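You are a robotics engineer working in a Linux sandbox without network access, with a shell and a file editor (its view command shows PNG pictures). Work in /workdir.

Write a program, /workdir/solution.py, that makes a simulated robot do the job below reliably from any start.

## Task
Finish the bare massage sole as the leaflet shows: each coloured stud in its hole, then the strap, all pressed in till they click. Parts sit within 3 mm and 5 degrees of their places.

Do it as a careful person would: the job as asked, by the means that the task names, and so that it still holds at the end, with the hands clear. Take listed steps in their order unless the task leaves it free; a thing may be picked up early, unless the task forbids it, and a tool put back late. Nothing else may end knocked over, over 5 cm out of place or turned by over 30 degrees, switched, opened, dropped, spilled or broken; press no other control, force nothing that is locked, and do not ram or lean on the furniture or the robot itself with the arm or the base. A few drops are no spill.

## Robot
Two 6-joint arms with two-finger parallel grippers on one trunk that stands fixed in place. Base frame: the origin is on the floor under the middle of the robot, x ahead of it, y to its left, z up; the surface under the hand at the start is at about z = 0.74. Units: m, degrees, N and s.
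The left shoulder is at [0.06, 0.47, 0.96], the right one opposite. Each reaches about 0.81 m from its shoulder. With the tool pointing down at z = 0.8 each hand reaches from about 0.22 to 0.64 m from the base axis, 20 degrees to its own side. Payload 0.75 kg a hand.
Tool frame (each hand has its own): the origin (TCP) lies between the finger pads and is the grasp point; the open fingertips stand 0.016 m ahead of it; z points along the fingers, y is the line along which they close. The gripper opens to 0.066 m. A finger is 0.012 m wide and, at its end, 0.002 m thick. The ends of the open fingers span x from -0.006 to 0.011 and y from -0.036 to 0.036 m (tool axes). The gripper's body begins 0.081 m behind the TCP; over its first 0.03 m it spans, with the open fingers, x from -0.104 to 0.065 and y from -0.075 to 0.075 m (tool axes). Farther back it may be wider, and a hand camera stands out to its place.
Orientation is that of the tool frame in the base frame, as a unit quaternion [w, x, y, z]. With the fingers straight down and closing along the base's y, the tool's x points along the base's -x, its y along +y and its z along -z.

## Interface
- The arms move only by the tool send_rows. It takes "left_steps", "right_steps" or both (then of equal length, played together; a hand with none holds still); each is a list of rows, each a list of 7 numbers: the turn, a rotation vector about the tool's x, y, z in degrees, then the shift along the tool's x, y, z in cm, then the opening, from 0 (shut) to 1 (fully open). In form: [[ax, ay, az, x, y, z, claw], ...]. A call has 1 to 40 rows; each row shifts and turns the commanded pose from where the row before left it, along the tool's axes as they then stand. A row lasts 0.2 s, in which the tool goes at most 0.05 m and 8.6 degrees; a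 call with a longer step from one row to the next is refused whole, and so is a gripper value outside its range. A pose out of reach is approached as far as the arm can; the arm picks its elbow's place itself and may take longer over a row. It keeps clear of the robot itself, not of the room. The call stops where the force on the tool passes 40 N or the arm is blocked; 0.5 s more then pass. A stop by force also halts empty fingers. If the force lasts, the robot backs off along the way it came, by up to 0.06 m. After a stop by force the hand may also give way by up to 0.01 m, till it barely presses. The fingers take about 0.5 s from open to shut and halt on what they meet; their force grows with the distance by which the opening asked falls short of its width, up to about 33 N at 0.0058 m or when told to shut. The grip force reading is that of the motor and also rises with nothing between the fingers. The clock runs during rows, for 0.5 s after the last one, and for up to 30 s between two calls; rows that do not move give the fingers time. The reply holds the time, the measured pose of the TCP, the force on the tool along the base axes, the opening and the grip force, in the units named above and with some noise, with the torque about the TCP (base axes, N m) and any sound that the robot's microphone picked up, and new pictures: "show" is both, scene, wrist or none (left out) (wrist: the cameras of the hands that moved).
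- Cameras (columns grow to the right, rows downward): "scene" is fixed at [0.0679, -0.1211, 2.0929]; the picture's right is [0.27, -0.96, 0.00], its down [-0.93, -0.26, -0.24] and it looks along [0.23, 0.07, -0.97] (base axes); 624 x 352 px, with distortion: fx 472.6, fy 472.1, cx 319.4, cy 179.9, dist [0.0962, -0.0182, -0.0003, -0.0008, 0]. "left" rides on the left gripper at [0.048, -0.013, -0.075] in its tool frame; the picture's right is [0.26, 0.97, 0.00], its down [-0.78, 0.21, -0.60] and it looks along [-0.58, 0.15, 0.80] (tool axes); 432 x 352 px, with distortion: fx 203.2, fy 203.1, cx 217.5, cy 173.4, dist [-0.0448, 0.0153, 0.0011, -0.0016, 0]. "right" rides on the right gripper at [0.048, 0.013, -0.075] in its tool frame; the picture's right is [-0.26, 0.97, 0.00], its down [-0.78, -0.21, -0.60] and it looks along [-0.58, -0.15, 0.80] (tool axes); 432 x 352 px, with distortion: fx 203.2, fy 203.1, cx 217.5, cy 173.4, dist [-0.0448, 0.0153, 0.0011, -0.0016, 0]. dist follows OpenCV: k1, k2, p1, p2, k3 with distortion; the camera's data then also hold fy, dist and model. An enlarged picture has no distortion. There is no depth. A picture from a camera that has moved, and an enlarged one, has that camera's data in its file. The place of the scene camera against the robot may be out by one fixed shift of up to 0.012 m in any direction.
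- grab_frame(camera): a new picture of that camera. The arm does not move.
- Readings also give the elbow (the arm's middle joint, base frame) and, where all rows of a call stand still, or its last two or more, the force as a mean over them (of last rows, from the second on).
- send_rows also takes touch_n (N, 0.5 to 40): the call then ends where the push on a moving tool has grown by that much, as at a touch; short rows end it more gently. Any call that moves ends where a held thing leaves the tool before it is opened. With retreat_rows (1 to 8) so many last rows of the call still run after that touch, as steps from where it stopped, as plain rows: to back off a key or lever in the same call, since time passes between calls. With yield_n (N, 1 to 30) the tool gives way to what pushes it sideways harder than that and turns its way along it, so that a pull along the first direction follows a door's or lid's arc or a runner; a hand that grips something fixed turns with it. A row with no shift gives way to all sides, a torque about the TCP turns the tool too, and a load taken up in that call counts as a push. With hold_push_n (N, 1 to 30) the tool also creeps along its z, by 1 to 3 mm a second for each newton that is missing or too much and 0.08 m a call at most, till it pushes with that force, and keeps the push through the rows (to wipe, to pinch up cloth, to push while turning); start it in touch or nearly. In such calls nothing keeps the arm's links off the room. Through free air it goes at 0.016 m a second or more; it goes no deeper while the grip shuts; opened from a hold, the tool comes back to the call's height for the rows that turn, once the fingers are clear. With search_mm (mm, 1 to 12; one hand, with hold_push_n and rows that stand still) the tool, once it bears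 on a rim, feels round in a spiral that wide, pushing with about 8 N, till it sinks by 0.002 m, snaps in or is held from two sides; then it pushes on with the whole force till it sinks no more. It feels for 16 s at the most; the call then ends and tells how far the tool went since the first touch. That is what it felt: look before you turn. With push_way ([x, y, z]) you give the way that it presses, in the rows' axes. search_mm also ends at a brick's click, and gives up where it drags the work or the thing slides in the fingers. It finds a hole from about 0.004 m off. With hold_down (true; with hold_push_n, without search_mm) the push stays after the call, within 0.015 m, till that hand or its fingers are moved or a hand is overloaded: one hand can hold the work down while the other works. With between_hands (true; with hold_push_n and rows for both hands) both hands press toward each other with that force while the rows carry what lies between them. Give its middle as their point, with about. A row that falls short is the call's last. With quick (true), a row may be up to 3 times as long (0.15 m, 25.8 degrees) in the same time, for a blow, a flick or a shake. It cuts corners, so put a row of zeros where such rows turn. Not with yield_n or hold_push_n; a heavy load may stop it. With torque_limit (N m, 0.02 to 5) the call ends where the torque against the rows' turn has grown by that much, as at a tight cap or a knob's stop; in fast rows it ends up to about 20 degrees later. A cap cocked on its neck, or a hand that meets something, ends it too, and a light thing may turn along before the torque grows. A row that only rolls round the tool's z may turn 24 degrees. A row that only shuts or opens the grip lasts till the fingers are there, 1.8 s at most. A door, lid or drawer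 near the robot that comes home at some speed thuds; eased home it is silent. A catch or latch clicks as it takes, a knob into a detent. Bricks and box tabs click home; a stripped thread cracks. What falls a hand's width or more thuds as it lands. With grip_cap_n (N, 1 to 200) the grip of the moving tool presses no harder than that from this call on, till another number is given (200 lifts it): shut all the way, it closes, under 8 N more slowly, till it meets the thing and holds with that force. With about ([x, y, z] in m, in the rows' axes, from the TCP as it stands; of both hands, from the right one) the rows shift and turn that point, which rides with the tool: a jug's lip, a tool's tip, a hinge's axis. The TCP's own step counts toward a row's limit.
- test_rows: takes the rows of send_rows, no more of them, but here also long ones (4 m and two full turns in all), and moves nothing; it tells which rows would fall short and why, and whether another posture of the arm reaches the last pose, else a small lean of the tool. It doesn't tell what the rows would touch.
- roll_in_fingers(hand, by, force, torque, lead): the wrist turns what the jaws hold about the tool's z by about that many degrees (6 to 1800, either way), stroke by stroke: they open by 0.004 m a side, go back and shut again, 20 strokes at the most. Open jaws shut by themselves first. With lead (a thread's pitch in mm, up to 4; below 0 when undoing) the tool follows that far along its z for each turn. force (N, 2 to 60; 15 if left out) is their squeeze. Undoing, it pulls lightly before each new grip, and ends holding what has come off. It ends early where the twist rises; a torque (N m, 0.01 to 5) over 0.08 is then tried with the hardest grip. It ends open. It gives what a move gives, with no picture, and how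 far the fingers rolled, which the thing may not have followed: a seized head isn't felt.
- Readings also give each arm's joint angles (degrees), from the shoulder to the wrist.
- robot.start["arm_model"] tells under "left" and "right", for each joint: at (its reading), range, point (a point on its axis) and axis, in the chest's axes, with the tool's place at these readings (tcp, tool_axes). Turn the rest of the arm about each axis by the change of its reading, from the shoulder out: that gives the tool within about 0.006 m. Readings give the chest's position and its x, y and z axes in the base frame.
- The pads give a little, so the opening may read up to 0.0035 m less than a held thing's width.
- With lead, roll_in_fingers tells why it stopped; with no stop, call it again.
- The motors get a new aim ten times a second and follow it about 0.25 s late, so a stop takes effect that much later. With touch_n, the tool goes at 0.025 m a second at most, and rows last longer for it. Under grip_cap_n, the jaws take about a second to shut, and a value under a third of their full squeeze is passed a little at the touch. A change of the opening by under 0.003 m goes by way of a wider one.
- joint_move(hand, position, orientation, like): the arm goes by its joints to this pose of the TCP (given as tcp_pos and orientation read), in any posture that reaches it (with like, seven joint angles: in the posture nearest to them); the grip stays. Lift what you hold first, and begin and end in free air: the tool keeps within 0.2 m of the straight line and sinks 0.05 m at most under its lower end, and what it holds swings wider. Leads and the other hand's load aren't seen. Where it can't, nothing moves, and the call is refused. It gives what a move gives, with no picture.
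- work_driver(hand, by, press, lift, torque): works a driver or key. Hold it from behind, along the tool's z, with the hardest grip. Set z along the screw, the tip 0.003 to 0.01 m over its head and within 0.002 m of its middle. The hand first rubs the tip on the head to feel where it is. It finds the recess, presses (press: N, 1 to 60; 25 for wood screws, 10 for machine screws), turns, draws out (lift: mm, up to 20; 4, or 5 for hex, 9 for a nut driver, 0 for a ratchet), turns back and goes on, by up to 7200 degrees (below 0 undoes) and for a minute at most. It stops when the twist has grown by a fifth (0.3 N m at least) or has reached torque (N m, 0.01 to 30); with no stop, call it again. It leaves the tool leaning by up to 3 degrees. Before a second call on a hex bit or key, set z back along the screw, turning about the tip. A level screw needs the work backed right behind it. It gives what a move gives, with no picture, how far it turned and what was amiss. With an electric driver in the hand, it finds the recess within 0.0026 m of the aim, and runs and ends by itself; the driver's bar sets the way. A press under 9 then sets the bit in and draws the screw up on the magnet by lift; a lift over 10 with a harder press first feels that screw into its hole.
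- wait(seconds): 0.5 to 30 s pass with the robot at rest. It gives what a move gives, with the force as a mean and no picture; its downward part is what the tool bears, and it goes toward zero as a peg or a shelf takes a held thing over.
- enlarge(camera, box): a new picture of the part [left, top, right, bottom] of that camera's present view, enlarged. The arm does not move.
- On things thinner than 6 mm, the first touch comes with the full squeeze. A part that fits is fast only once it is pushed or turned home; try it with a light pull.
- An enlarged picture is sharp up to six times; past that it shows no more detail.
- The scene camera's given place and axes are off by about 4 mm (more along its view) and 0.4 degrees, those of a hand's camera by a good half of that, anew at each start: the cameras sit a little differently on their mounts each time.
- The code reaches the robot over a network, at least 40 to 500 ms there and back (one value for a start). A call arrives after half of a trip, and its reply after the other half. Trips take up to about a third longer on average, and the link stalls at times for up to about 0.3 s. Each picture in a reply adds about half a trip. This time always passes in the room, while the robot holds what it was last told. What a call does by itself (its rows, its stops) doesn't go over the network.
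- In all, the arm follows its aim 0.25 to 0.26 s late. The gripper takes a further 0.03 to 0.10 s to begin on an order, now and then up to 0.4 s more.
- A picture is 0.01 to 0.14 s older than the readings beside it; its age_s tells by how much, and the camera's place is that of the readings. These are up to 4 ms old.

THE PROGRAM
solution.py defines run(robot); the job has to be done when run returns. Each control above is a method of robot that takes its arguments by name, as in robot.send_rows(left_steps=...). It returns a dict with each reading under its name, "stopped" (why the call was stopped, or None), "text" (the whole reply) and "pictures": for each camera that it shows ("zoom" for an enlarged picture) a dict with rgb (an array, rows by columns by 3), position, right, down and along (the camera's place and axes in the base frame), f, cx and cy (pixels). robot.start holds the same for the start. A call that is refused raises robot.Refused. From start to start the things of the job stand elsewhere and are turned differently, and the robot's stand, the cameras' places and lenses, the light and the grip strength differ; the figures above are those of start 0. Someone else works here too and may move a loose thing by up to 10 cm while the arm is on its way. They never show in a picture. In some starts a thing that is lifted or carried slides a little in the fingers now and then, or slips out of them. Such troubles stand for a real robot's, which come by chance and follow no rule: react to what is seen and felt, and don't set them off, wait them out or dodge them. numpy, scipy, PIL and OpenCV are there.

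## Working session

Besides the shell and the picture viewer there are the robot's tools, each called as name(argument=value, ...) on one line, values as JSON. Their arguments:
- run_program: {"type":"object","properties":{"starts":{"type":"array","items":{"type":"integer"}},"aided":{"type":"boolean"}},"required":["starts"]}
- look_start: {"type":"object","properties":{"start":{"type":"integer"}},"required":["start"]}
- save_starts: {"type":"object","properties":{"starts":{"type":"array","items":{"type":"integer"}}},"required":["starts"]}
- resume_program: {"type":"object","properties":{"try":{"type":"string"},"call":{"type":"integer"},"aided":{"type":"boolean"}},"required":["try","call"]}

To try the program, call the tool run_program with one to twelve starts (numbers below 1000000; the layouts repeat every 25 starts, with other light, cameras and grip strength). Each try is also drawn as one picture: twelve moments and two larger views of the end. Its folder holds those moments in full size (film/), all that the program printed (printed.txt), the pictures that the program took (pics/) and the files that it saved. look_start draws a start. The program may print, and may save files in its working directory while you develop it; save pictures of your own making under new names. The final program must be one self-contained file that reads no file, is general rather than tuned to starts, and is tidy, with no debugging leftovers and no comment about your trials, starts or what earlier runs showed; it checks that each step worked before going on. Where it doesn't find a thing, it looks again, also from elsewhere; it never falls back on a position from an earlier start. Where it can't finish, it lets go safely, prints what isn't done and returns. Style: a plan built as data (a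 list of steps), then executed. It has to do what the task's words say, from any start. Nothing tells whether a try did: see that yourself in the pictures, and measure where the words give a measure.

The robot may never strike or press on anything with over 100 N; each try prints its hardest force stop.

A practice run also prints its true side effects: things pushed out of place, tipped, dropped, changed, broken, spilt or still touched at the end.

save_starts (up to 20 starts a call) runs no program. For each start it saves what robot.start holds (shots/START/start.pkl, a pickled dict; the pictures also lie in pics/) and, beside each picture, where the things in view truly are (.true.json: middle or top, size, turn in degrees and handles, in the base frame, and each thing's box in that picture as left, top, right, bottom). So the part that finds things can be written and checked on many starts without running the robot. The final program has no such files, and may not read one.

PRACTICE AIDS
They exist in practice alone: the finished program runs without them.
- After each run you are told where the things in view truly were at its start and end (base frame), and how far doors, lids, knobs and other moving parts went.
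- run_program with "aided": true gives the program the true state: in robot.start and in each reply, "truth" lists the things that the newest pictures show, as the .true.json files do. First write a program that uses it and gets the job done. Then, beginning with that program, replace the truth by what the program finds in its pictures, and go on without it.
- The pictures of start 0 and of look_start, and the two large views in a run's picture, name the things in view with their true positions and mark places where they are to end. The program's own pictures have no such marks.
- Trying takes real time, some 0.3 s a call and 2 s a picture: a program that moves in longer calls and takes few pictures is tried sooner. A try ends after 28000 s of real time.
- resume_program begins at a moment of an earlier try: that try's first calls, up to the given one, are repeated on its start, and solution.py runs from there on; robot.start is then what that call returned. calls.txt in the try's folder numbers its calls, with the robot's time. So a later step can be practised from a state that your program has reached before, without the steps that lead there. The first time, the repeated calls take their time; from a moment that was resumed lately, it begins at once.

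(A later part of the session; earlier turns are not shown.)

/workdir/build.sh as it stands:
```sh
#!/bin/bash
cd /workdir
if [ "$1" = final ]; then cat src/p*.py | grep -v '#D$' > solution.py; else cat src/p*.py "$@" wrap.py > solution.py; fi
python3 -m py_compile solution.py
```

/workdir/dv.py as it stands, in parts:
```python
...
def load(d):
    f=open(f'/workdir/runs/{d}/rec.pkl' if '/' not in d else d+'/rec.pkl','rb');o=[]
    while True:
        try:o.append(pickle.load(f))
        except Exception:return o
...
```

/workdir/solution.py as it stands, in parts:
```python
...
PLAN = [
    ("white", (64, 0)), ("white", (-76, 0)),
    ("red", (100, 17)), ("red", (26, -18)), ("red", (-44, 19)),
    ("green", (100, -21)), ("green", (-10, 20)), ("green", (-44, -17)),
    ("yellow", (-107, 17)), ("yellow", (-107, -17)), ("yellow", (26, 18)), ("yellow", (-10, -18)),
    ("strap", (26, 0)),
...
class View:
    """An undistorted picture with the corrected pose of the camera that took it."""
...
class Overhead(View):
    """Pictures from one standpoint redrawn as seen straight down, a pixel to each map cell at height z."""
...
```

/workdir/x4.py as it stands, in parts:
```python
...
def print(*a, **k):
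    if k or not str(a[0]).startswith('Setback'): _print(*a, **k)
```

run_program(starts=[423,400,403,405,409,411,412,413,416,418,421,422], aided=false)

```text
start 423: the program ran to its end; ended at 1054 s after 551 calls; force stops 0; side effects: none; picture: runs/035_start423/film.png
truly, at the start (base frame, m): bare massage sole middle [0.501, -0.19, 0.752], turned -88.0 degrees; red stud middle [0.331, 0.109, 0.752], turned -149.0 degrees; green stud middle [0.551, 0.128, 0.752], turned 148.0 degrees; white stud middle [0.347, -0.03, 0.752], turned 1.0 degrees; yellow stud middle [0.645, -0.072, 0.752], turned -114.0 degrees; red stud middle [0.371, 0.073, 0.752], turned -81.0 degrees; green stud middle [0.491, 0.064, 0.752], turned 147.0 degrees; yellow stud middle [0.332, 0.016, 0.752], turned -157.0 degrees; red stud middle [0.56, 0.003, 0.752], turned -138.0 degrees; green stud middle [0.421, 0.103, 0.752], turned -31.0 degrees; white stud middle [0.503, -0.101, 0.75], turned 36.0 degrees; yellow stud middle [0.342, -0.079, 0.752], turned 50.0 degrees; yellow stud middle [0.328, -0.234, 0.752], turned -158.0 degrees; slipper strap middle [0.633, 0.011, 0.772], turned -77.0 degrees; shelf support middle [0.392, 0.173, 0.746], turned 95.0 degrees; finished massage slipper middle [0.51, -0.334, 0.78], turned -92.0 degrees
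truly, at the end (base frame, m): bare massage sole middle [0.504, -0.189, 0.752], turned -88.0 degrees; green stud middle [0.459, -0.207, 0.766], turned 95.0 degrees; white stud middle [0.566, -0.187, 0.766], turned 4.0 degrees; yellow stud middle [0.493, -0.207, 0.766], turned -155.0 degrees; red stud middle [0.601, -0.169, 0.766], turned -108.0 degrees; green stud middle [0.491, -0.169, 0.766], turned 88.0 degrees; yellow stud middle [0.395, -0.175, 0.766], turned 160.0 degrees; red stud middle [0.457, -0.171, 0.766], turned -179.0 degrees; green stud middle [0.603, -0.207, 0.766], turned -73.0 degrees; white stud middle [0.426, -0.191, 0.766], turned 156.0 degrees; yellow stud middle [0.396, -0.209, 0.766], turned 60.0 degrees; slipper strap middle [0.528, -0.188, 0.788], turned -88.0 degrees; shelf support middle [0.392, 0.173, 0.746], turned 95.0 degrees
All twelve studs and the strap have clicked home.

start 400: the program ran to its end; ended at 1117 s after 506 calls; force stops 0; side effects: none; picture: runs/035_start400/film.png
truly, at the start (base frame, m): bare massage sole middle [0.46, -0.086, 0.752], turned -90.0 degrees; red stud middle [0.517, 0.185, 0.752], turned 165.0 degrees; green stud middle [0.347, 0.178, 0.752], turned 133.0 degrees; white stud middle [0.531, 0.229, 0.752], turned 55.0 degrees; yellow stud middle [0.29, 0.094, 0.752], turned 128.0 degrees; red stud middle [0.289, 0.199, 0.752], turned 137.0 degrees; green stud middle [0.562, -0.001, 0.752], turned -5.0 degrees; yellow stud middle [0.511, 0.106, 0.752], turned -27.0 degrees; red stud middle [0.279, -0.093, 0.752], turned 22.0 degrees; green stud middle [0.276, -0.019, 0.752], turned -141.0 degrees; white stud middle [0.496, -0.016, 0.754], turned 143.0 degrees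; yellow stud middle [0.421, 0.189, 0.752], turned 61.0 degrees; yellow stud middle [0.585, 0.172, 0.752], turned -76.0 degrees; slipper strap middle [0.562, 0.081, 0.772], turned -89.0 degrees; finished massage slipper middle [0.46, -0.234, 0.78], turned -92.0 degrees; shelf support middle [0.342, 0.273, 0.746], turned 95.0 degrees
truly, at the end (base frame, m): bare massage sole middle [0.458, -0.084, 0.752], turned -91.0 degrees; red stud middle [0.482, -0.102, 0.766], turned 112.0 degrees; green stud middle [0.447, -0.063, 0.766], turned -179.0 degrees; white stud middle [0.38, -0.082, 0.766], turned 19.0 degrees; yellow stud middle [0.349, -0.098, 0.766], turned 106.0 degrees; red stud middle [0.413, -0.063, 0.766], turned -175.0 degrees; green stud middle [0.412, -0.099, 0.766], turned -35.0 degrees; yellow stud middle [0.483, -0.066, 0.766], turned -71.0 degrees; red stud middle [0.556, -0.068, 0.766], turned -39.0 degrees; green stud middle [0.556, -0.106, 0.766], turned 166.0 degrees; white stud middle [0.52, -0.084, 0.766], turned 5.0 degrees; yellow stud middle [0.35, -0.064, 0.766], turned 36.0 degrees; yellow stud middle [0.446, -0.101, 0.766], turned -139.0 degrees; slipper strap middle [0.482, -0.084, 0.788], turned -91.0 degrees; shelf support middle [0.342, 0.273, 0.746], turned 95.0 degrees; header post middle [0.412, 0.375, 0.747], turned -90.0 degrees
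Setback: there is no white part where it was expected
Setback: the red part has not clicked, or has popped loose
All twelve studs and the strap have clicked home.

start 403: the program ran to its end; ended at 1281 s after 645 calls; force stops 0; side effects: none; picture: runs/035_start403/film.png
truly, at the start (base frame, m): bare massage sole middle [0.454, -0.092, 0.752], turned 91.0 degrees; red stud middle [0.339, -0.026, 0.752], turned -149.0 degrees; green stud middle [0.305, 0.196, 0.752], turned 85.0 degrees; white stud middle [0.505, 0.212, 0.752], turned 56.0 degrees; yellow stud middle [0.297, 0.114, 0.752], turned -92.0 degrees; red stud middle [0.383, 0.033, 0.756], turned -134.0 degrees; green stud middle [0.421, 0.196, 0.752], turned -164.0 degrees; yellow stud middle [0.369, 0.185, 0.752], turned 122.0 degrees; red stud middle [0.302, 0.073, 0.752], turned -35.0 degrees; green stud middle [0.278, -0.065, 0.752], turned -32.0 degrees; white stud middle [0.474, 0.034, 0.756], turned -90.0 degrees; yellow stud middle [0.257, 0.02, 0.749], turned -85.0 degrees; yellow stud middle [0.567, 0.043, 0.752], turned 171.0 degrees; slipper strap middle [0.56, 0.125, 0.772], turned -151.0 degrees; shelf support middle [0.342, 0.273, 0.746], turned 95.0 degrees; shelf support middle [0.438, 0.273, 0.746], turned 86.0 degrees
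truly, at the end (base frame, m): bare massage sole middle [0.456, -0.093, 0.752], turned 91.0 degrees; red stud middle [0.503, -0.111, 0.766], turned -123.0 degrees; green stud middle [0.502, -0.075, 0.766], turned 40.0 degrees; white stud middle [0.534, -0.092, 0.766], turned 8.0 degrees; yellow stud middle [0.566, -0.108, 0.766], turned -131.0 degrees; red stud middle [0.359, -0.112, 0.766], turned -137.0 degrees; green stud middle [0.469, -0.113, 0.766], turned 141.0 degrees; yellow stud middle [0.468, -0.075, 0.766], turned 159.0 degrees; red stud middle [0.432, -0.076, 0.766], turned -48.0 degrees; green stud middle [0.358, -0.074, 0.766], turned 2.0 degrees; white stud middle [0.394, -0.094, 0.766], turned -102.0 degrees; yellow stud middle [0.565, -0.074, 0.766], turned 99.0 degrees; yellow stud middle [0.433, -0.112, 0.766], turned 109.0 degrees; slipper strap middle [0.432, -0.094, 0.788], turned -89.0 degrees; shelf support middle [0.342, 0.273, 0.746], turned 95.0 degrees; header post middle [0.412, 0.375, 0.747], turned -90.0 degrees
Setback: there is no red part where it was expected
Setback: the green part has not clicked, or has popped loose
Setback: the green part has not clicked, or has popped loose
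Setback: the yellow part has not clicked, or has popped loose
All twelve studs and the strap have clicked home.

start 405: the program ran to its end; ended at 1689 s after 649 calls; force stops 0; side effects: none; picture: runs/035_start405/film.png
truly, at the start (base frame, m): bare massage sole middle [0.46, -0.145, 0.752], turned -90.0 degrees; red stud middle [0.342, -0.051, 0.752], turned 131.0 degrees; green stud middle [0.261, -0.141, 0.752], turned 167.0 degrees; white stud middle [0.279, 0.097, 0.752], turned 71.0 degrees; yellow stud middle [0.513, -0.031, 0.752], turned 144.0 degrees; red stud middle [0.284, -0.057, 0.752], turned 11.0 degrees; green stud middle [0.344, 0.136, 0.752], turned 85.0 degrees; yellow stud middle [0.655, 0.136, 0.752], turned 165.0 degrees; red stud middle [0.547, 0.188, 0.752], turned -9.0 degrees; green stud middle [0.287, -0.197, 0.752], turned 54.0 degrees; white stud middle [0.274, 0.017, 0.752], turned -178.0 degrees; yellow stud middle [0.556, 0.078, 0.752], turned 130.0 degrees; yellow stud middle [0.382, 0.143, 0.752], turned 3.0 degrees; slipper strap middle [0.596, 0.0, 0.772], turned -91.0 degrees; shelf support middle [0.342, 0.223, 0.746], turned 95.0 degrees; finished massage slipper middle [0.46, -0.284, 0.78], turned -92.0 degrees
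truly, at the end (base frame, m): bare massage sole middle [0.46, -0.147, 0.752], turned -89.0 degrees; red stud middle [0.558, -0.129, 0.766], turned 104.0 degrees; green stud middle [0.558, -0.167, 0.766], turned 68.0 degrees; yellow stud middle [0.351, -0.131, 0.766], turned 140.0 degrees; green stud middle [0.414, -0.164, 0.766], turned 104.0 degrees; yellow stud middle [0.448, -0.165, 0.766], turned -154.0 degrees; red stud middle [0.414, -0.128, 0.766], turned -97.0 degrees; green stud middle [0.448, -0.127, 0.766], turned -22.0 degrees; white stud middle [0.382, -0.148, 0.766], turned 133.0 degrees; yellow stud middle [0.351, -0.165, 0.766], turned 50.0 degrees; slipper strap middle [0.484, -0.146, 0.788], turned -89.0 degrees; shelf support middle [0.342, 0.223, 0.746], turned 95.0 degrees
Setback: the yellow part has not clicked, or has popped loose
All twelve studs and the strap have clicked home.

start 409: the program ran to its end; ended at 1087 s after 516 calls; force stops 0; side effects: none; picture: runs/035_start409/film.png
truly, at the start (base frame, m): bare massage sole middle [0.465, -0.243, 0.752], turned -89.0 degrees; red stud middle [0.271, -0.061, 0.752], turned 1.0 degrees; green stud middle [0.515, -0.159, 0.752], turned 91.0 degrees; white stud middle [0.433, 0.048, 0.752], turned -1.0 degrees; yellow stud middle [0.468, -0.173, 0.752], turned -171.0 degrees; red stud middle [0.269, -0.159, 0.752], turned 67.0 degrees; green stud middle [0.561, -0.15, 0.752], turned -178.0 degrees; yellow stud middle [0.332, 0.009, 0.752], turned -156.0 degrees; red stud middle [0.502, 0.044, 0.752], turned -150.0 degrees; green stud middle [0.34, 0.052, 0.752], turned 90.0 degrees; white stud middle [0.274, -0.227, 0.752], turned 149.0 degrees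; yellow stud middle [0.273, -0.1, 0.752], turned -173.0 degrees; yellow stud middle [0.57, 0.029, 0.752], turned 80.0 degrees; slipper strap middle [0.575, -0.059, 0.772], turned -104.0 degrees; shelf support middle [0.342, 0.123, 0.746], turned 95.0 degrees; finished massage slipper middle [0.46, -0.384, 0.78], turned -92.0 degrees
truly, at the end (base frame, m): bare massage sole middle [0.459, -0.24, 0.752], turned -91.0 degrees; red stud middle [0.557, -0.224, 0.766], turned -89.0 degrees; green stud middle [0.447, -0.219, 0.766], turned 85.0 degrees; white stud middle [0.521, -0.24, 0.766], turned -24.0 degrees; yellow stud middle [0.483, -0.222, 0.766], turned -106.0 degrees; green stud middle [0.413, -0.256, 0.766], turned 160.0 degrees; yellow stud middle [0.35, -0.255, 0.766], turned -146.0 degrees; red stud middle [0.413, -0.22, 0.766], turned 151.0 degrees; green stud middle [0.557, -0.262, 0.766], turned 48.0 degrees; white stud middle [0.381, -0.238, 0.766], turned 154.0 degrees; yellow stud middle [0.35, -0.221, 0.766], turned 90.0 degrees; yellow stud middle [0.447, -0.257, 0.766], turned 120.0 degrees; slipper strap middle [0.483, -0.24, 0.788], turned 89.0 degrees; shelf support middle [0.342, 0.123, 0.746], turned 95.0 degrees; header post middle [0.412, 0.225, 0.747], turned -90.0 degrees; header post middle [0.412, 0.275, 0.747], turned -90.0 degrees
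All twelve studs and the strap have clicked home.

start 411: the program ran to its end; ended at 1510 s after 681 calls; force stops 0; side effects: none; picture: runs/035_start411/film.png
truly, at the start (base frame, m): bare massage sole middle [0.42, -0.037, 0.752], turned -91.0 degrees; red stud middle [0.524, 0.244, 0.752], turned -170.0 degrees; green stud middle [0.508, 0.161, 0.752], turned 4.0 degrees; white stud middle [0.269, 0.164, 0.752], turned 137.0 degrees; yellow stud middle [0.368, 0.05, 0.752], turned 75.0 degrees; red stud middle [0.503, 0.294, 0.752], turned -36.0 degrees; green stud middle [0.569, 0.224, 0.752], turned -150.0 degrees; yellow stud middle [0.509, 0.08, 0.752], turned 8.0 degrees; red stud middle [0.426, 0.029, 0.752], turned -137.0 degrees; green stud middle [0.287, 0.245, 0.752], turned -90.0 degrees; white stud middle [0.373, 0.244, 0.752], turned -170.0 degrees; yellow stud middle [0.527, 0.113, 0.752], turned -3.0 degrees; yellow stud middle [0.28, 0.056, 0.752], turned -87.0 degrees; slipper strap middle [0.584, 0.116, 0.772], turned -88.0 degrees; finished massage slipper middle [0.46, -0.184, 0.78], turned -92.0 degrees; header board middle [0.58, 0.37, 0.779], turned -90.0 degrees
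truly, at the end (base frame, m): bare massage sole middle [0.419, -0.035, 0.752], turned -91.0 degrees; red stud middle [0.442, -0.053, 0.766], turned 142.0 degrees; green stud middle [0.372, -0.05, 0.766], turned -53.0 degrees; white stud middle [0.481, -0.035, 0.766], turned 175.0 degrees; yellow stud middle [0.309, -0.048, 0.766], turned 71.0 degrees; red stud middle [0.373, -0.014, 0.766], turned -106.0 degrees; green stud middle [0.516, -0.057, 0.766], turned 120.0 degrees; yellow stud middle [0.406, -0.052, 0.766], turned -44.0 degrees; red stud middle [0.517, -0.019, 0.766], turned 75.0 degrees; green stud middle [0.407, -0.014, 0.766], turned -150.0 degrees; white stud middle [0.341, -0.032, 0.766], turned 157.0 degrees; yellow stud middle [0.31, -0.014, 0.766], turned -32.0 degrees; slipper strap middle [0.443, -0.035, 0.788], turned -91.0 degrees; shelf support middle [0.342, 0.323, 0.746], turned 95.0 degrees
Setback: the white part is no longer seen where it was
Setback: the white part has not clicked, or has popped loose
Setback: the white part has slid in the fingers
Setback: the white part has slid in the fingers
Setback: the white part has slid in the fingers
Setback: the yellow part has not clicked, or has popped loose
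All twelve studs and the strap have clicked home.

start 412: the program ran to its end; ended at 1199 s after 588 calls; force stops 1, the hardest at 40 N; side effects: none; picture: runs/035_start412/film.png
truly, at the start (base frame, m): bare massage sole middle [0.46, -0.186, 0.752], turned -90.0 degrees; red stud middle [0.525, 0.126, 0.752], turned -26.0 degrees; green stud middle [0.265, -0.16, 0.752], turned 54.0 degrees; white stud middle [0.55, -0.099, 0.752], turned 155.0 degrees; yellow stud middle [0.463, 0.068, 0.752], turned -141.0 degrees; red stud middle [0.298, 0.082, 0.752], turned 168.0 degrees; green stud middle [0.364, 0.089, 0.752], turned -98.0 degrees; yellow stud middle [0.27, -0.023, 0.752], turned -117.0 degrees; red stud middle [0.358, -0.101, 0.752], turned -69.0 degrees; green stud middle [0.585, 0.079, 0.752], turned 58.0 degrees; white stud middle [0.41, 0.068, 0.752], turned 134.0 degrees; yellow stud middle [0.275, -0.116, 0.752], turned -116.0 degrees; yellow stud middle [0.536, 0.08, 0.752], turned 178.0 degrees; slipper strap middle [0.549, -0.016, 0.772], turned 52.0 degrees; shelf support middle [0.342, 0.173, 0.746], turned 95.0 degrees; shelf support middle [0.438, 0.173, 0.746], turned 86.0 degrees
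truly, at the end (base frame, m): bare massage sole middle [0.458, -0.185, 0.752], turned -91.0 degrees; red stud middle [0.413, -0.165, 0.766], turned -64.0 degrees; green stud middle [0.447, -0.164, 0.766], turned -35.0 degrees; white stud middle [0.52, -0.186, 0.766], turned 148.0 degrees; yellow stud middle [0.483, -0.167, 0.766], turned 168.0 degrees; red stud middle [0.557, -0.17, 0.766], turned 126.0 degrees; green stud middle [0.556, -0.208, 0.766], turned -129.0 degrees; yellow stud middle [0.35, -0.165, 0.766], turned 155.0 degrees; red stud middle [0.482, -0.203, 0.766], turned -104.0 degrees; green stud middle [0.412, -0.201, 0.766], turned -35.0 degrees; white stud middle [0.38, -0.183, 0.766], turned 142.0 degrees; yellow stud middle [0.349, -0.199, 0.766], turned 176.0 degrees; yellow stud middle [0.446, -0.202, 0.766], turned 141.0 degrees; slipper strap middle [0.482, -0.185, 0.788], turned 89.0 degrees; shelf support middle [0.342, 0.173, 0.746], turned 95.0 degrees; header post middle [0.412, 0.275, 0.747], turned -90.0 degrees
Setback: the white part has not clicked, or has popped loose
Setback: the red part has not clicked, or has popped loose
Setback: the green part has not clicked, or has popped loose
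Setback: stopped in row 3 (left hand): the force on the tool passed its limit at 40 N (the readings are from after the stop); the commanded pose is now the measured one
All twelve studs and the strap have clicked home.

start 413: the program ran to its end; ended at 1243 s after 604 calls; force stops 1, the hardest at 40 N; side effects: none; picture: runs/035_start413/film.png
truly, at the start (base frame, m): bare massage sole middle [0.46, -0.136, 0.752], turned -90.0 degrees; red stud middle [0.314, 0.153, 0.752], turned 76.0 degrees; green stud middle [0.565, -0.046, 0.752], turned 117.0 degrees; white stud middle [0.501, 0.189, 0.752], turned 155.0 degrees; yellow stud middle [0.419, 0.134, 0.752], turned -126.0 degrees; red stud middle [0.604, -0.026, 0.752], turned 169.0 degrees; green stud middle [0.286, -0.095, 0.752], turned 111.0 degrees; yellow stud middle [0.278, 0.112, 0.752], turned -37.0 degrees; red stud middle [0.471, 0.133, 0.752], turned -164.0 degrees; green stud middle [0.356, 0.134, 0.752], turned 171.0 degrees; white stud middle [0.429, -0.051, 0.75], turned -9.0 degrees; yellow stud middle [0.524, -0.039, 0.752], turned -173.0 degrees; yellow stud middle [0.276, -0.003, 0.752], turned 148.0 degrees; slipper strap middle [0.568, 0.059, 0.772], turned 96.0 degrees; shelf support middle [0.342, 0.223, 0.746], turned 95.0 degrees; shelf support middle [0.438, 0.223, 0.746], turned 86.0 degrees
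truly, at the end (base frame, m): bare massage sole middle [0.454, -0.138, 0.752], turned -90.0 degrees; red stud middle [0.552, -0.12, 0.766], turned 34.0 degrees; green stud middle [0.442, -0.118, 0.766], turned 104.0 degrees; white stud middle [0.376, -0.138, 0.766], turned 138.0 degrees; yellow stud middle [0.442, -0.156, 0.766], turned -162.0 degrees; red stud middle [0.408, -0.119, 0.766], turned 143.0 degrees; green stud middle [0.552, -0.158, 0.766], turned 65.0 degrees; yellow stud middle [0.478, -0.119, 0.766], turned -86.0 degrees; red stud middle [0.478, -0.155, 0.766], turned -103.0 degrees; green stud middle [0.408, -0.155, 0.766], turned -155.0 degrees; white stud middle [0.516, -0.137, 0.766], turned 138.0 degrees; yellow stud middle [0.345, -0.155, 0.766], turned -138.0 degrees; yellow stud middle [0.345, -0.121, 0.766], turned 77.0 degrees; slipper strap middle [0.478, -0.137, 0.788], turned 90.0 degrees; shelf support middle [0.342, 0.223, 0.746], turned 95.0 degrees
Setback: there is no white part where it was expected
Setback: the white part has slid in the fingers
All twelve studs and the strap have clicked home.

start 416: the program ran to its end; ended at 1401 s after 607 calls; force stops 0; side effects: none; picture: runs/035_start416/film.png
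truly, at the start (base frame, m): bare massage sole middle [0.51, -0.236, 0.752], turned -90.0 degrees; red stud middle [0.577, 0.094, 0.752], turned -83.0 degrees; green stud middle [0.537, 0.025, 0.752], turned 70.0 degrees; white stud middle [0.346, -0.106, 0.752], turned -123.0 degrees; yellow stud middle [0.412, -0.152, 0.752], turned -35.0 degrees; red stud middle [0.346, 0.039, 0.752], turned -15.0 degrees; green stud middle [0.341, -0.152, 0.752], turned -116.0 degrees; yellow stud middle [0.584, -0.087, 0.752], turned -161.0 degrees; red stud middle [0.324, -0.047, 0.752], turned 23.0 degrees; green stud middle [0.496, 0.04, 0.752], turned -25.0 degrees; white stud middle [0.425, 0.039, 0.752], turned -24.0 degrees; yellow stud middle [0.329, -0.237, 0.752], turned -168.0 degrees; yellow stud middle [0.64, -0.098, 0.752], turned 154.0 degrees; slipper strap middle [0.623, -0.008, 0.772], turned 54.0 degrees; shelf support middle [0.392, 0.123, 0.746], turned 95.0 degrees; shelf support middle [0.488, 0.123, 0.746], turned 86.0 degrees
truly, at the end (base frame, m): bare massage sole middle [0.513, -0.247, 0.752], turned -84.0 degrees; red stud middle [0.465, -0.233, 0.766], turned -126.0 degrees; green stud middle [0.469, -0.269, 0.766], turned -57.0 degrees; white stud middle [0.575, -0.239, 0.766], turned -136.0 degrees; yellow stud middle [0.403, -0.242, 0.766], turned -101.0 degrees; red stud middle [0.609, -0.219, 0.766], turned -46.0 degrees; green stud middle [0.613, -0.256, 0.766], turned -131.0 degrees; green stud middle [0.499, -0.228, 0.766], turned -79.0 degrees; white stud middle [0.436, -0.255, 0.766], turned 33.0 degrees; yellow stud middle [0.407, -0.276, 0.766], turned -138.0 degrees; yellow stud middle [0.503, -0.266, 0.766], turned 39.0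 degrees; slipper strap middle [0.537, -0.244, 0.788], turned 96.0 degrees; shelf support middle [0.392, 0.123, 0.746], turned 95.0 degrees
Setback: the white part has not clicked, or has popped loose
Setback: the green part has slid in the fingers
All twelve studs and the strap have clicked home.

start 418: the program ran to its end; ended at 1369 s after 632 calls; force stops 0; side effects: none; picture: runs/035_start418/film.png
truly, at the start (base frame, m): bare massage sole middle [0.532, -0.095, 0.752], turned -90.0 degrees; red stud middle [0.529, 0.165, 0.752], turned -33.0 degrees; green stud middle [0.437, 0.202, 0.752], turned -108.0 degrees; white stud middle [0.386, 0.126, 0.756], turned -90.0 degrees; yellow stud middle [0.325, 0.187, 0.752], turned 14.0 degrees; red stud middle [0.35, -0.119, 0.752], turned 4.0 degrees; green stud middle [0.654, 0.137, 0.752], turned -98.0 degrees; yellow stud middle [0.568, 0.193, 0.752], turned 160.0 degrees; red stud middle [0.486, 0.18, 0.752], turned -6.0 degrees; green stud middle [0.394, -0.049, 0.749], turned -179.0 degrees; white stud middle [0.593, 0.131, 0.752], turned 62.0 degrees; yellow stud middle [0.478, 0.125, 0.756], turned -176.0 degrees; yellow stud middle [0.324, 0.084, 0.752], turned -98.0 degrees; slipper strap middle [0.62, 0.032, 0.772], turned 170.0 degrees; shelf support middle [0.392, 0.273, 0.746], turned 95.0 degrees; shelf support middle [0.488, 0.273, 0.746], turned 86.0 degrees
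truly, at the end (base frame, m): bare massage sole middle [0.541, -0.096, 0.752], turned -88.0 degrees; red stud middle [0.494, -0.078, 0.766], turned -31.0 degrees; green stud middle [0.528, -0.076, 0.766], turned -141.0 degrees; white stud middle [0.603, -0.093, 0.766], turned -122.0 degrees; yellow stud middle [0.53, -0.114, 0.766], turned -22.0 degrees; red stud middle [0.638, -0.074, 0.766], turned 49.0 degrees; green stud middle [0.496, -0.114, 0.766], turned -137.0 degrees; yellow stud middle [0.564, -0.076, 0.766], turned 123.0 degrees; red stud middle [0.566, -0.112, 0.766], turned -45.0 degrees; green stud middle [0.64, -0.112, 0.766], turned 56.0 degrees; white stud middle [0.463, -0.098, 0.766], turned 34.0 degrees; yellow stud middle [0.433, -0.116, 0.766], turned 154.0 degrees; yellow stud middle [0.431, -0.082, 0.766], turned 111.0 degrees; slipper strap middle [0.565, -0.094, 0.788], turned 92.0 degrees; shelf support middle [0.392, 0.273, 0.746], turned 95.0 degrees
Setback: the red part has not clicked, or has popped loose
All twelve studs and the strap have clicked home.

start 421: the program ran to its end; ended at 1371 s after 667 calls; force stops 0; side effects: none; picture: runs/035_start421/film.png
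truly, at the start (base frame, m): bare massage sole middle [0.513, -0.201, 0.752], turned -90.0 degrees; red stud middle [0.411, -0.101, 0.752], turned 78.0 degrees; green stud middle [0.332, -0.189, 0.752], turned 25.0 degrees; white stud middle [0.422, 0.091, 0.752], turned -27.0 degrees; yellow stud middle [0.56, 0.027, 0.752], turned 165.0 degrees; red stud middle [0.629, 0.038, 0.752], turned -113.0 degrees; green stud middle [0.574, 0.143, 0.752], turned -88.0 degrees; yellow stud middle [0.376, 0.091, 0.752], turned -156.0 degrees; red stud middle [0.474, 0.105, 0.752], turned 23.0 degrees; green stud middle [0.588, -0.064, 0.752], turned 161.0 degrees; white stud middle [0.337, -0.015, 0.752], turned 54.0 degrees; yellow stud middle [0.331, -0.127, 0.752], turned 54.0 degrees; yellow stud middle [0.332, 0.066, 0.752], turned -9.0 degrees; slipper strap middle [0.623, -0.053, 0.772], turned -109.0 degrees; finished massage slipper middle [0.51, -0.334, 0.78], turned -92.0 degrees; shelf support middle [0.392, 0.173, 0.746], turned 95.0 degrees
truly, at the end (base frame, m): bare massage sole middle [0.519, -0.195, 0.752], turned -90.0 degrees; red stud middle [0.617, -0.178, 0.766], turned 114.0 degrees; green stud middle [0.617, -0.216, 0.766], turned -43.0 degrees; white stud middle [0.441, -0.194, 0.766], turned -6.0 degrees; yellow stud middle [0.507, -0.212, 0.766], turned 130.0 degrees; red stud middle [0.473, -0.175, 0.766], turned -122.0 degrees; green stud middle [0.507, -0.174, 0.766], turned -128.0 degrees; yellow stud middle [0.543, -0.177, 0.766], turned -176.0 degrees; red stud middle [0.543, -0.213, 0.766], turned -14.0 degrees; green stud middle [0.473, -0.211, 0.766], turned 155.0 degrees; white stud middle [0.581, -0.195, 0.766], turned 20.0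 degrees; yellow stud middle [0.41, -0.211, 0.766], turned 36.0 degrees; yellow stud middle [0.41, -0.177, 0.766], turned -62.0 degrees; slipper strap middle [0.543, -0.195, 0.788], turned -90.0 degrees; shelf support middle [0.392, 0.173, 0.746], turned 95.0 degrees
Setback: the green part has slid in the fingers
Setback: the yellow part has not clicked, or has popped loose
All twelve studs and the strap have clicked home.

start 422: the program ran to its end; ended at 1587 s after 647 calls; force stops 0; side effects: none; picture: runs/035_start422/film.png
truly, at the start (base frame, m): bare massage sole middle [0.494, -0.241, 0.752], turned -89.0 degrees; red stud middle [0.6, 0.003, 0.752], turned 2.0 degrees; green stud middle [0.437, 0.011, 0.752], turned -82.0 degrees; white stud middle [0.319, 0.037, 0.752], turned -128.0 degrees; yellow stud middle [0.335, -0.057, 0.752], turned 90.0 degrees; red stud middle [0.413, -0.177, 0.752], turned -4.0 degrees; green stud middle [0.458, -0.149, 0.752], turned 155.0 degrees; yellow stud middle [0.32, -0.009, 0.752], turned 85.0 degrees; red stud middle [0.444, 0.051, 0.752], turned -87.0 degrees; green stud middle [0.506, 0.034, 0.752], turned 55.0 degrees; white stud middle [0.599, 0.064, 0.752], turned -88.0 degrees; yellow stud middle [0.529, -0.172, 0.752], turned 16.0 degrees; yellow stud middle [0.337, -0.115, 0.752], turned -103.0 degrees; slipper strap middle [0.63, -0.076, 0.772], turned 144.0 degrees; shelf support middle [0.392, 0.123, 0.746], turned 95.0 degrees; shelf support middle [0.488, 0.123, 0.746], turned 86.0 degrees
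truly, at the end (base frame, m): bare massage sole middle [0.496, -0.243, 0.752], turned -89.0 degrees; red stud middle [0.449, -0.225, 0.766], turned -49.0 degrees; green stud middle [0.483, -0.223, 0.766], turned -104.0 degrees; white stud middle [0.558, -0.242, 0.766], turned -162.0 degrees; yellow stud middle [0.386, -0.228, 0.766], turned 31.0 degrees; red stud middle [0.593, -0.224, 0.766], turned 26.0 degrees; green stud middle [0.594, -0.262, 0.766], turned 102.0 degrees; yellow stud middle [0.387, -0.262, 0.766], turned 76.0 degrees; green stud middle [0.45, -0.26, 0.766], turned 77.0 degrees; white stud middle [0.418, -0.244, 0.766], turned -156.0 degrees; yellow stud middle [0.484, -0.261, 0.766], turned 27.0 degrees; yellow stud middle [0.519, -0.224, 0.766], turned -137.0 degrees; slipper strap middle [0.52, -0.242, 0.788], turned -89.0 degrees; shelf support middle [0.392, 0.123, 0.746], turned 95.0 degrees
Setback: the green part has not clicked, or has popped loose
Setback: the fingers did not close on the yellow part
All twelve studs and the strap have clicked home.
```

```bash
cd /workdir; cp -r src src_035; ls runs/035_start423 runs/035_start423/film; ls runs/035_start423/pics | tail -12; cat runs/035_start423/printed.txt | head -5; tail -5 runs/035_start423/calls.txt
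```

```text
runs/035_start423:
calls.txt
film
film.png
pics
printed.txt
solution.py

runs/035_start423/film:
00_0s.png
01_46s.png
02_77s.png
03_119s.png
04_180s.png
05_232s.png
06_339s.png
07_426s.png
08_599s.png
09_826s.png
10_919s.png
11_1054s.png
582_zoom.json
582_zoom.png
584_zoom.json
584_zoom.png
587_zoom.json
587_zoom.png
592_right.json
592_right.png
594_zoom.json
594_zoom.png
595_right.json
595_right.png
All twelve studs and the strap have clicked home.
547 1043.0 s send_rows
548 1044.7 s send_rows
549 1045.9 s send_rows
550 1048.1 s send_rows
551 1054.3 s send_rows
```

View /workdir/runs/035_start423/film.png

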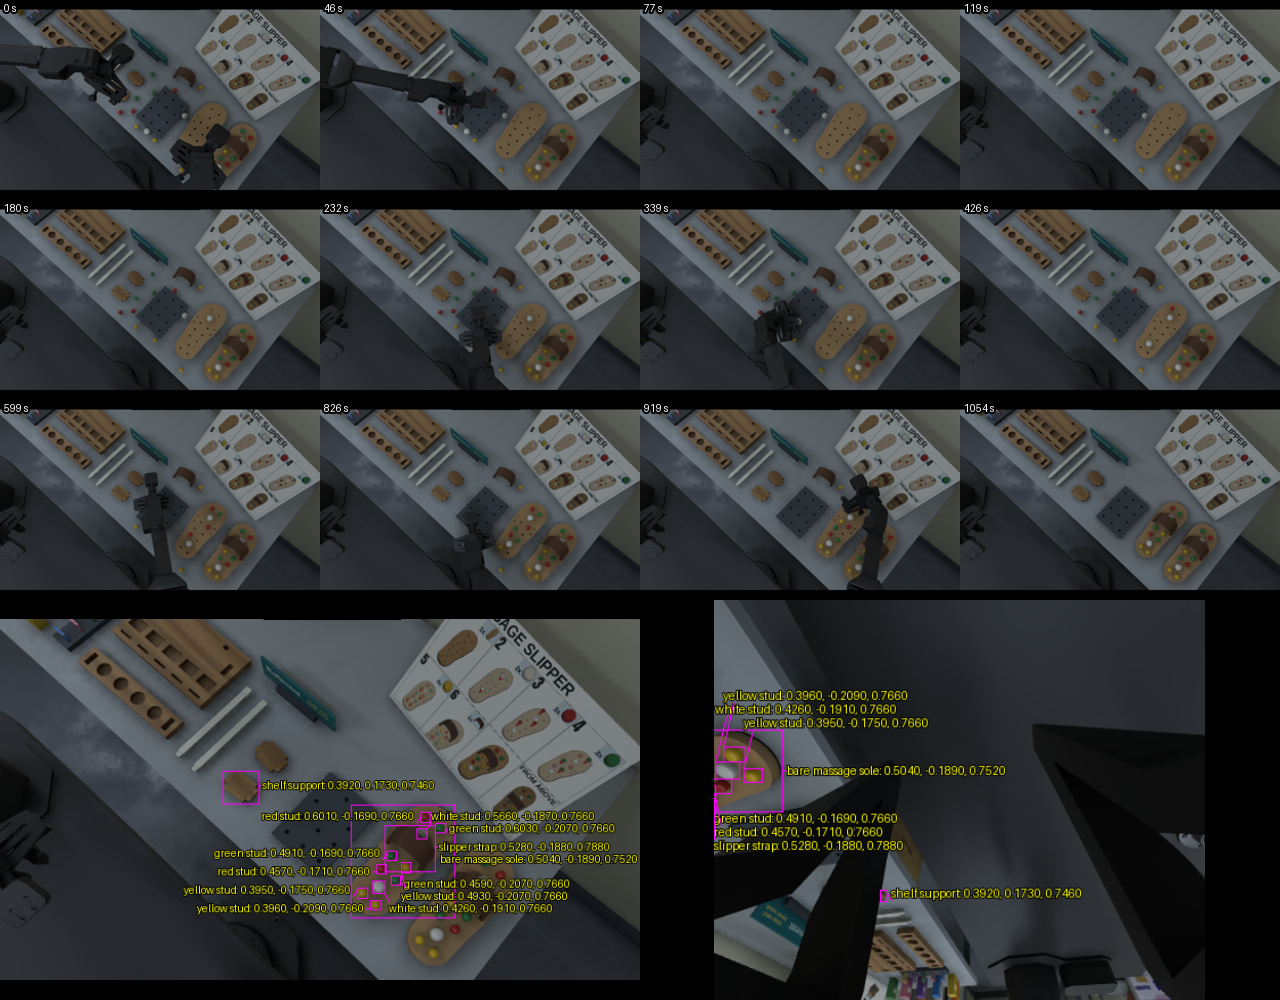

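```bash
cd /workdir && cat > ends035.txt <<'E'
423 504 -189 -88|g 459 -207|w 566 -187|y 493 -207|r 601 -169|g 491 -169|y 395 -175|r 457 -171|g 603 -207|w 426 -191|y 396 -209|s 528 -188
400 458 -84 -91|r 482 -102|g 447 -63|w 380 -82|y 349 -98|r 413 -63|g 412 -99|y 483 -66|r 556 -68|g 556 -106|w 520 -84|y 350 -64|y 446 -101|s 482 -84
403 456 -93 91|r 503 -111|g 502 -75|w 534 -92|y 566 -108|r 359 -112|g 469 -113|y 468 -75|r 432 -76|g 358 -74|w 394 -94|y 565 -74|y 433 -112|s 432 -94
405 460 -147 -89|r 558 -129|g 558 -167|y 351 -131|g 414 -164|y 448 -165|r 414 -128|g 448 -127|w 382 -148|y 351 -165|s 484 -146
409 459 -240 -91|r 557 -224|g 447 -219|w 521 -240|y 483 -222|g 413 -256|y 350 -255|r 413 -220|g 557 -262|w 381 -238|y 350 -221|y 447 -257|s 483 -240
411 419 -35 -91|r 442 -53|g 372 -50|w 481 -35|y 309 -48|r 373 -14|g 516 -57|y 406 -52|r 517 -19|g 407 -14|w 341 -32|y 310 -14|s 443 -35
412 458 -185 -91|r 413 -165|g 447 -164|w 520 -186|y 483 -167|r 557 -170|g 556 -208|y 350 -165|r 482 -203|g 412 -201|w 380 -183|y 349 -199|y 446 -202|s 482 -185
413 454 -138 -90|r 552 -120|g 442 -118|w 376 -138|y 442 -156|r 408 -119|g 552 -158|y 478 -119|r 478 -155|g 408 -155|w 516 -137|y 345 -155|y 345 -121|s 478 -137
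416 513 -247 -84|r 465 -233|g 469 -269|w 575 -239|y 403 -242|r 609 -219|g 613 -256|g 499 -228|w 436 -255|y 407 -276|y 503 -266|s 537 -244
418 541 -96 -88|r 494 -78|g 528 -76|w 603 -93|y 530 -114|r 638 -74|g 496 -114|y 564 -76|r 566 -112|g 640 -112|w 463 -98|y 433 -116|y 431 -82|s 565 -94
421 519 -195 -90|r 617 -178|g 617 -216|w 441 -194|y 507 -212|r 473 -175|g 507 -174|y 543 -177|r 543 -213|g 473 -211|w 581 -195|y 410 -211|y 410 -177|s 543 -195
422 496 -243 -89|r 449 -225|g 483 -223|w 558 -242|y 386 -228|r 593 -224|g 594 -262|y 387 -262|g 450 -260|w 418 -244|y 484 -261|y 519 -224|s 520 -242
E
cat > chk.py <<'E'
import sys,numpy as np
from solution import PLAN
for l in open(sys.argv[1]):
    h,*ps=l.strip().split('|');n,x,y,a=map(int,h.split());a=np.radians(a+90)
    R=np.array([[np.cos(a),-np.sin(a)],[np.sin(a),np.cos(a)]]);left=list(PLAN);worst=0
    for p in ps:
        k,u,v=p.split();q=(np.array([int(u)-x,int(v)-y]))@R+(2,0)
        s=min((s for s in left if s[0][0]==k),key=lambda s:np.hypot(*(q-s[1])));left.remove(s);worst=max(worst,np.hypot(*(q-s[1])))
    print(n,'worst %.1f mm'%worst,'not listed',left)
E
python3 chk.py ends035.txt
```

```text
423 worst 1.0 mm not listed [('red', (26, -18)), ('yellow', (26, 18))]
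400 worst 1.4 mm not listed []
403 worst 0.9 mm not listed []
405 worst 1.0 mm not listed [('white', (64, 0)), ('red', (26, -18)), ('yellow', (26, 18))]
409 worst 1.1 mm not listed [('red', (26, -18))]
411 worst 2.2 mm not listed [('yellow', (26, 18))]
412 worst 1.3 mm not listed []
413 worst 1.0 mm not listed []
416 worst 1.7 mm not listed [('red', (26, -18)), ('yellow', (26, 18))]
418 worst 1.6 mm not listed []
421 worst 1.0 mm not listed []
422 worst 0.9 mm not listed [('red', (26, -18))]
```

```bash
cd /workdir && cat runs/035_start423/pics/582_zoom.json; echo; cat > last.py <<'E'
import sys,glob,json,cv2,numpy as np
import solution as S
class C:
    table_colour=np.full(3,90.)
    def correct_camera(s,p,a): return p,a
ends={int(l.split()[0]):list(map(int,l.split('|')[0].split()[1:3])) for l in open(sys.argv[2])}
out=[]
for n,(x,y) in ends.items():
    fs=sorted(glob.glob(f'runs/{sys.argv[1]}_start{n}/pics/*_zoom.json'),key=lambda f:int(f.split('/')[-1].split('_')[0]));vs=[]
    for f in fs[::-1]:
        j=json.load(open(f))
        if j['position'][2]>1.3: vs.append(S.View(dict(j,rgb=cv2.imread(f[:-4]+'png')[...,::-1]),C()))
        elif vs: break
    t=S.Overhead(vs,.77).rgb;r,c=x-180,y+520
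    im=np.uint8(np.clip(t[r-155:r+155,c-75:c+75]*150/np.median(t[r-155:r+155,c-75:c+75,0]),0,255))[::-1,::-1,::-1]
    im=cv2.resize(im,None,fx=1.4,fy=1.4);cv2.putText(im,str(n),(3,16),0,.6,(255,255,255),2);out.append(im)
out+=[out[0]*0]*(-len(out)%6)
cv2.imwrite('v/a.png',np.vstack([np.hstack(out[i:i+6]) for i in range(0,len(out),6)]))
E
python3 last.py 035 ends035.txt
```

```text
{"position": [0.3038, -0.1374, 0.9111], "right": [-0.4951, 0.8512, 0.1739], "down": [0.5074, 0.1208, 0.8532], "along": [0.7052, 0.5107, -0.4917], "f": 409.8, "cx": 187.8, "cy": 239.5, "age_s": 0.043}
```

View /workdir/v/a.png

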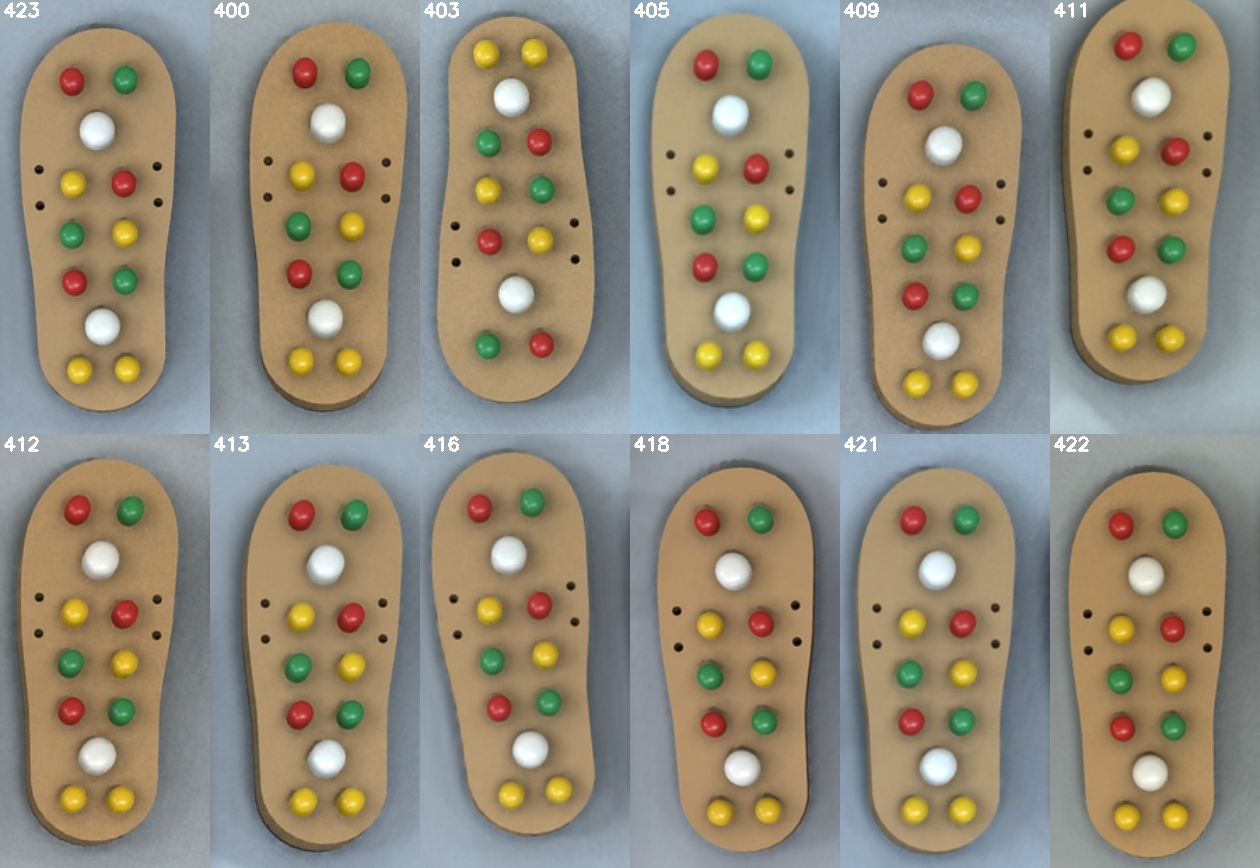

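```bash
cd /workdir && cat > hz.py <<'E'
import sys,glob,json,cv2,numpy as np
d,lo,hi=sys.argv[1],int(sys.argv[2]),int(sys.argv[3]);out=[]
for f in sorted(glob.glob(f'runs/{d}/pics/*_zoom.json'),key=lambda f:int(f.split('/')[-1].split('_')[0])):
    n=int(f.split('/')[-1].split('_')[0]);j=json.load(open(f))
    if j['position'][2]<1.3 and lo<=n<=hi:
        im=cv2.imread(f[:-4]+'png');im=cv2.resize(im,(160,130),interpolation=cv2.INTER_AREA);im=np.uint8(np.clip(im*(200/np.percentile(im,98)),0,255));cv2.putText(im,str(n),(2,12),0,.45,(0,255,255),1);out.append(im)
out+=[out[0]*0]*(-len(out)%8)
cv2.imwrite('v/a.png',np.vstack([np.hstack(out[i:i+8]) for i in range(0,len(out),8)]));print(len(out))
E
python3 hz.py 035_start411 0 230
```

```text
24
```

View /workdir/v/a.png

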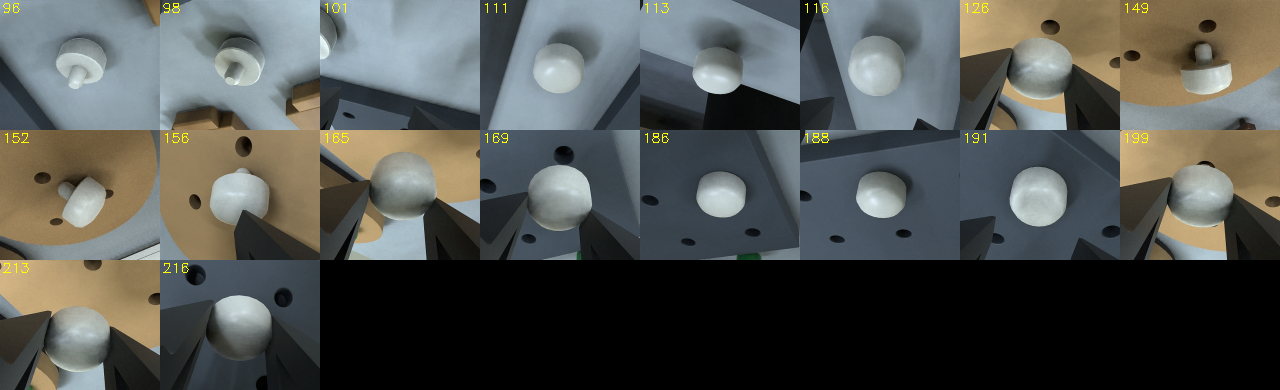

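```bash
cd /workdir && ./build.sh
```

```text
(no output)
```

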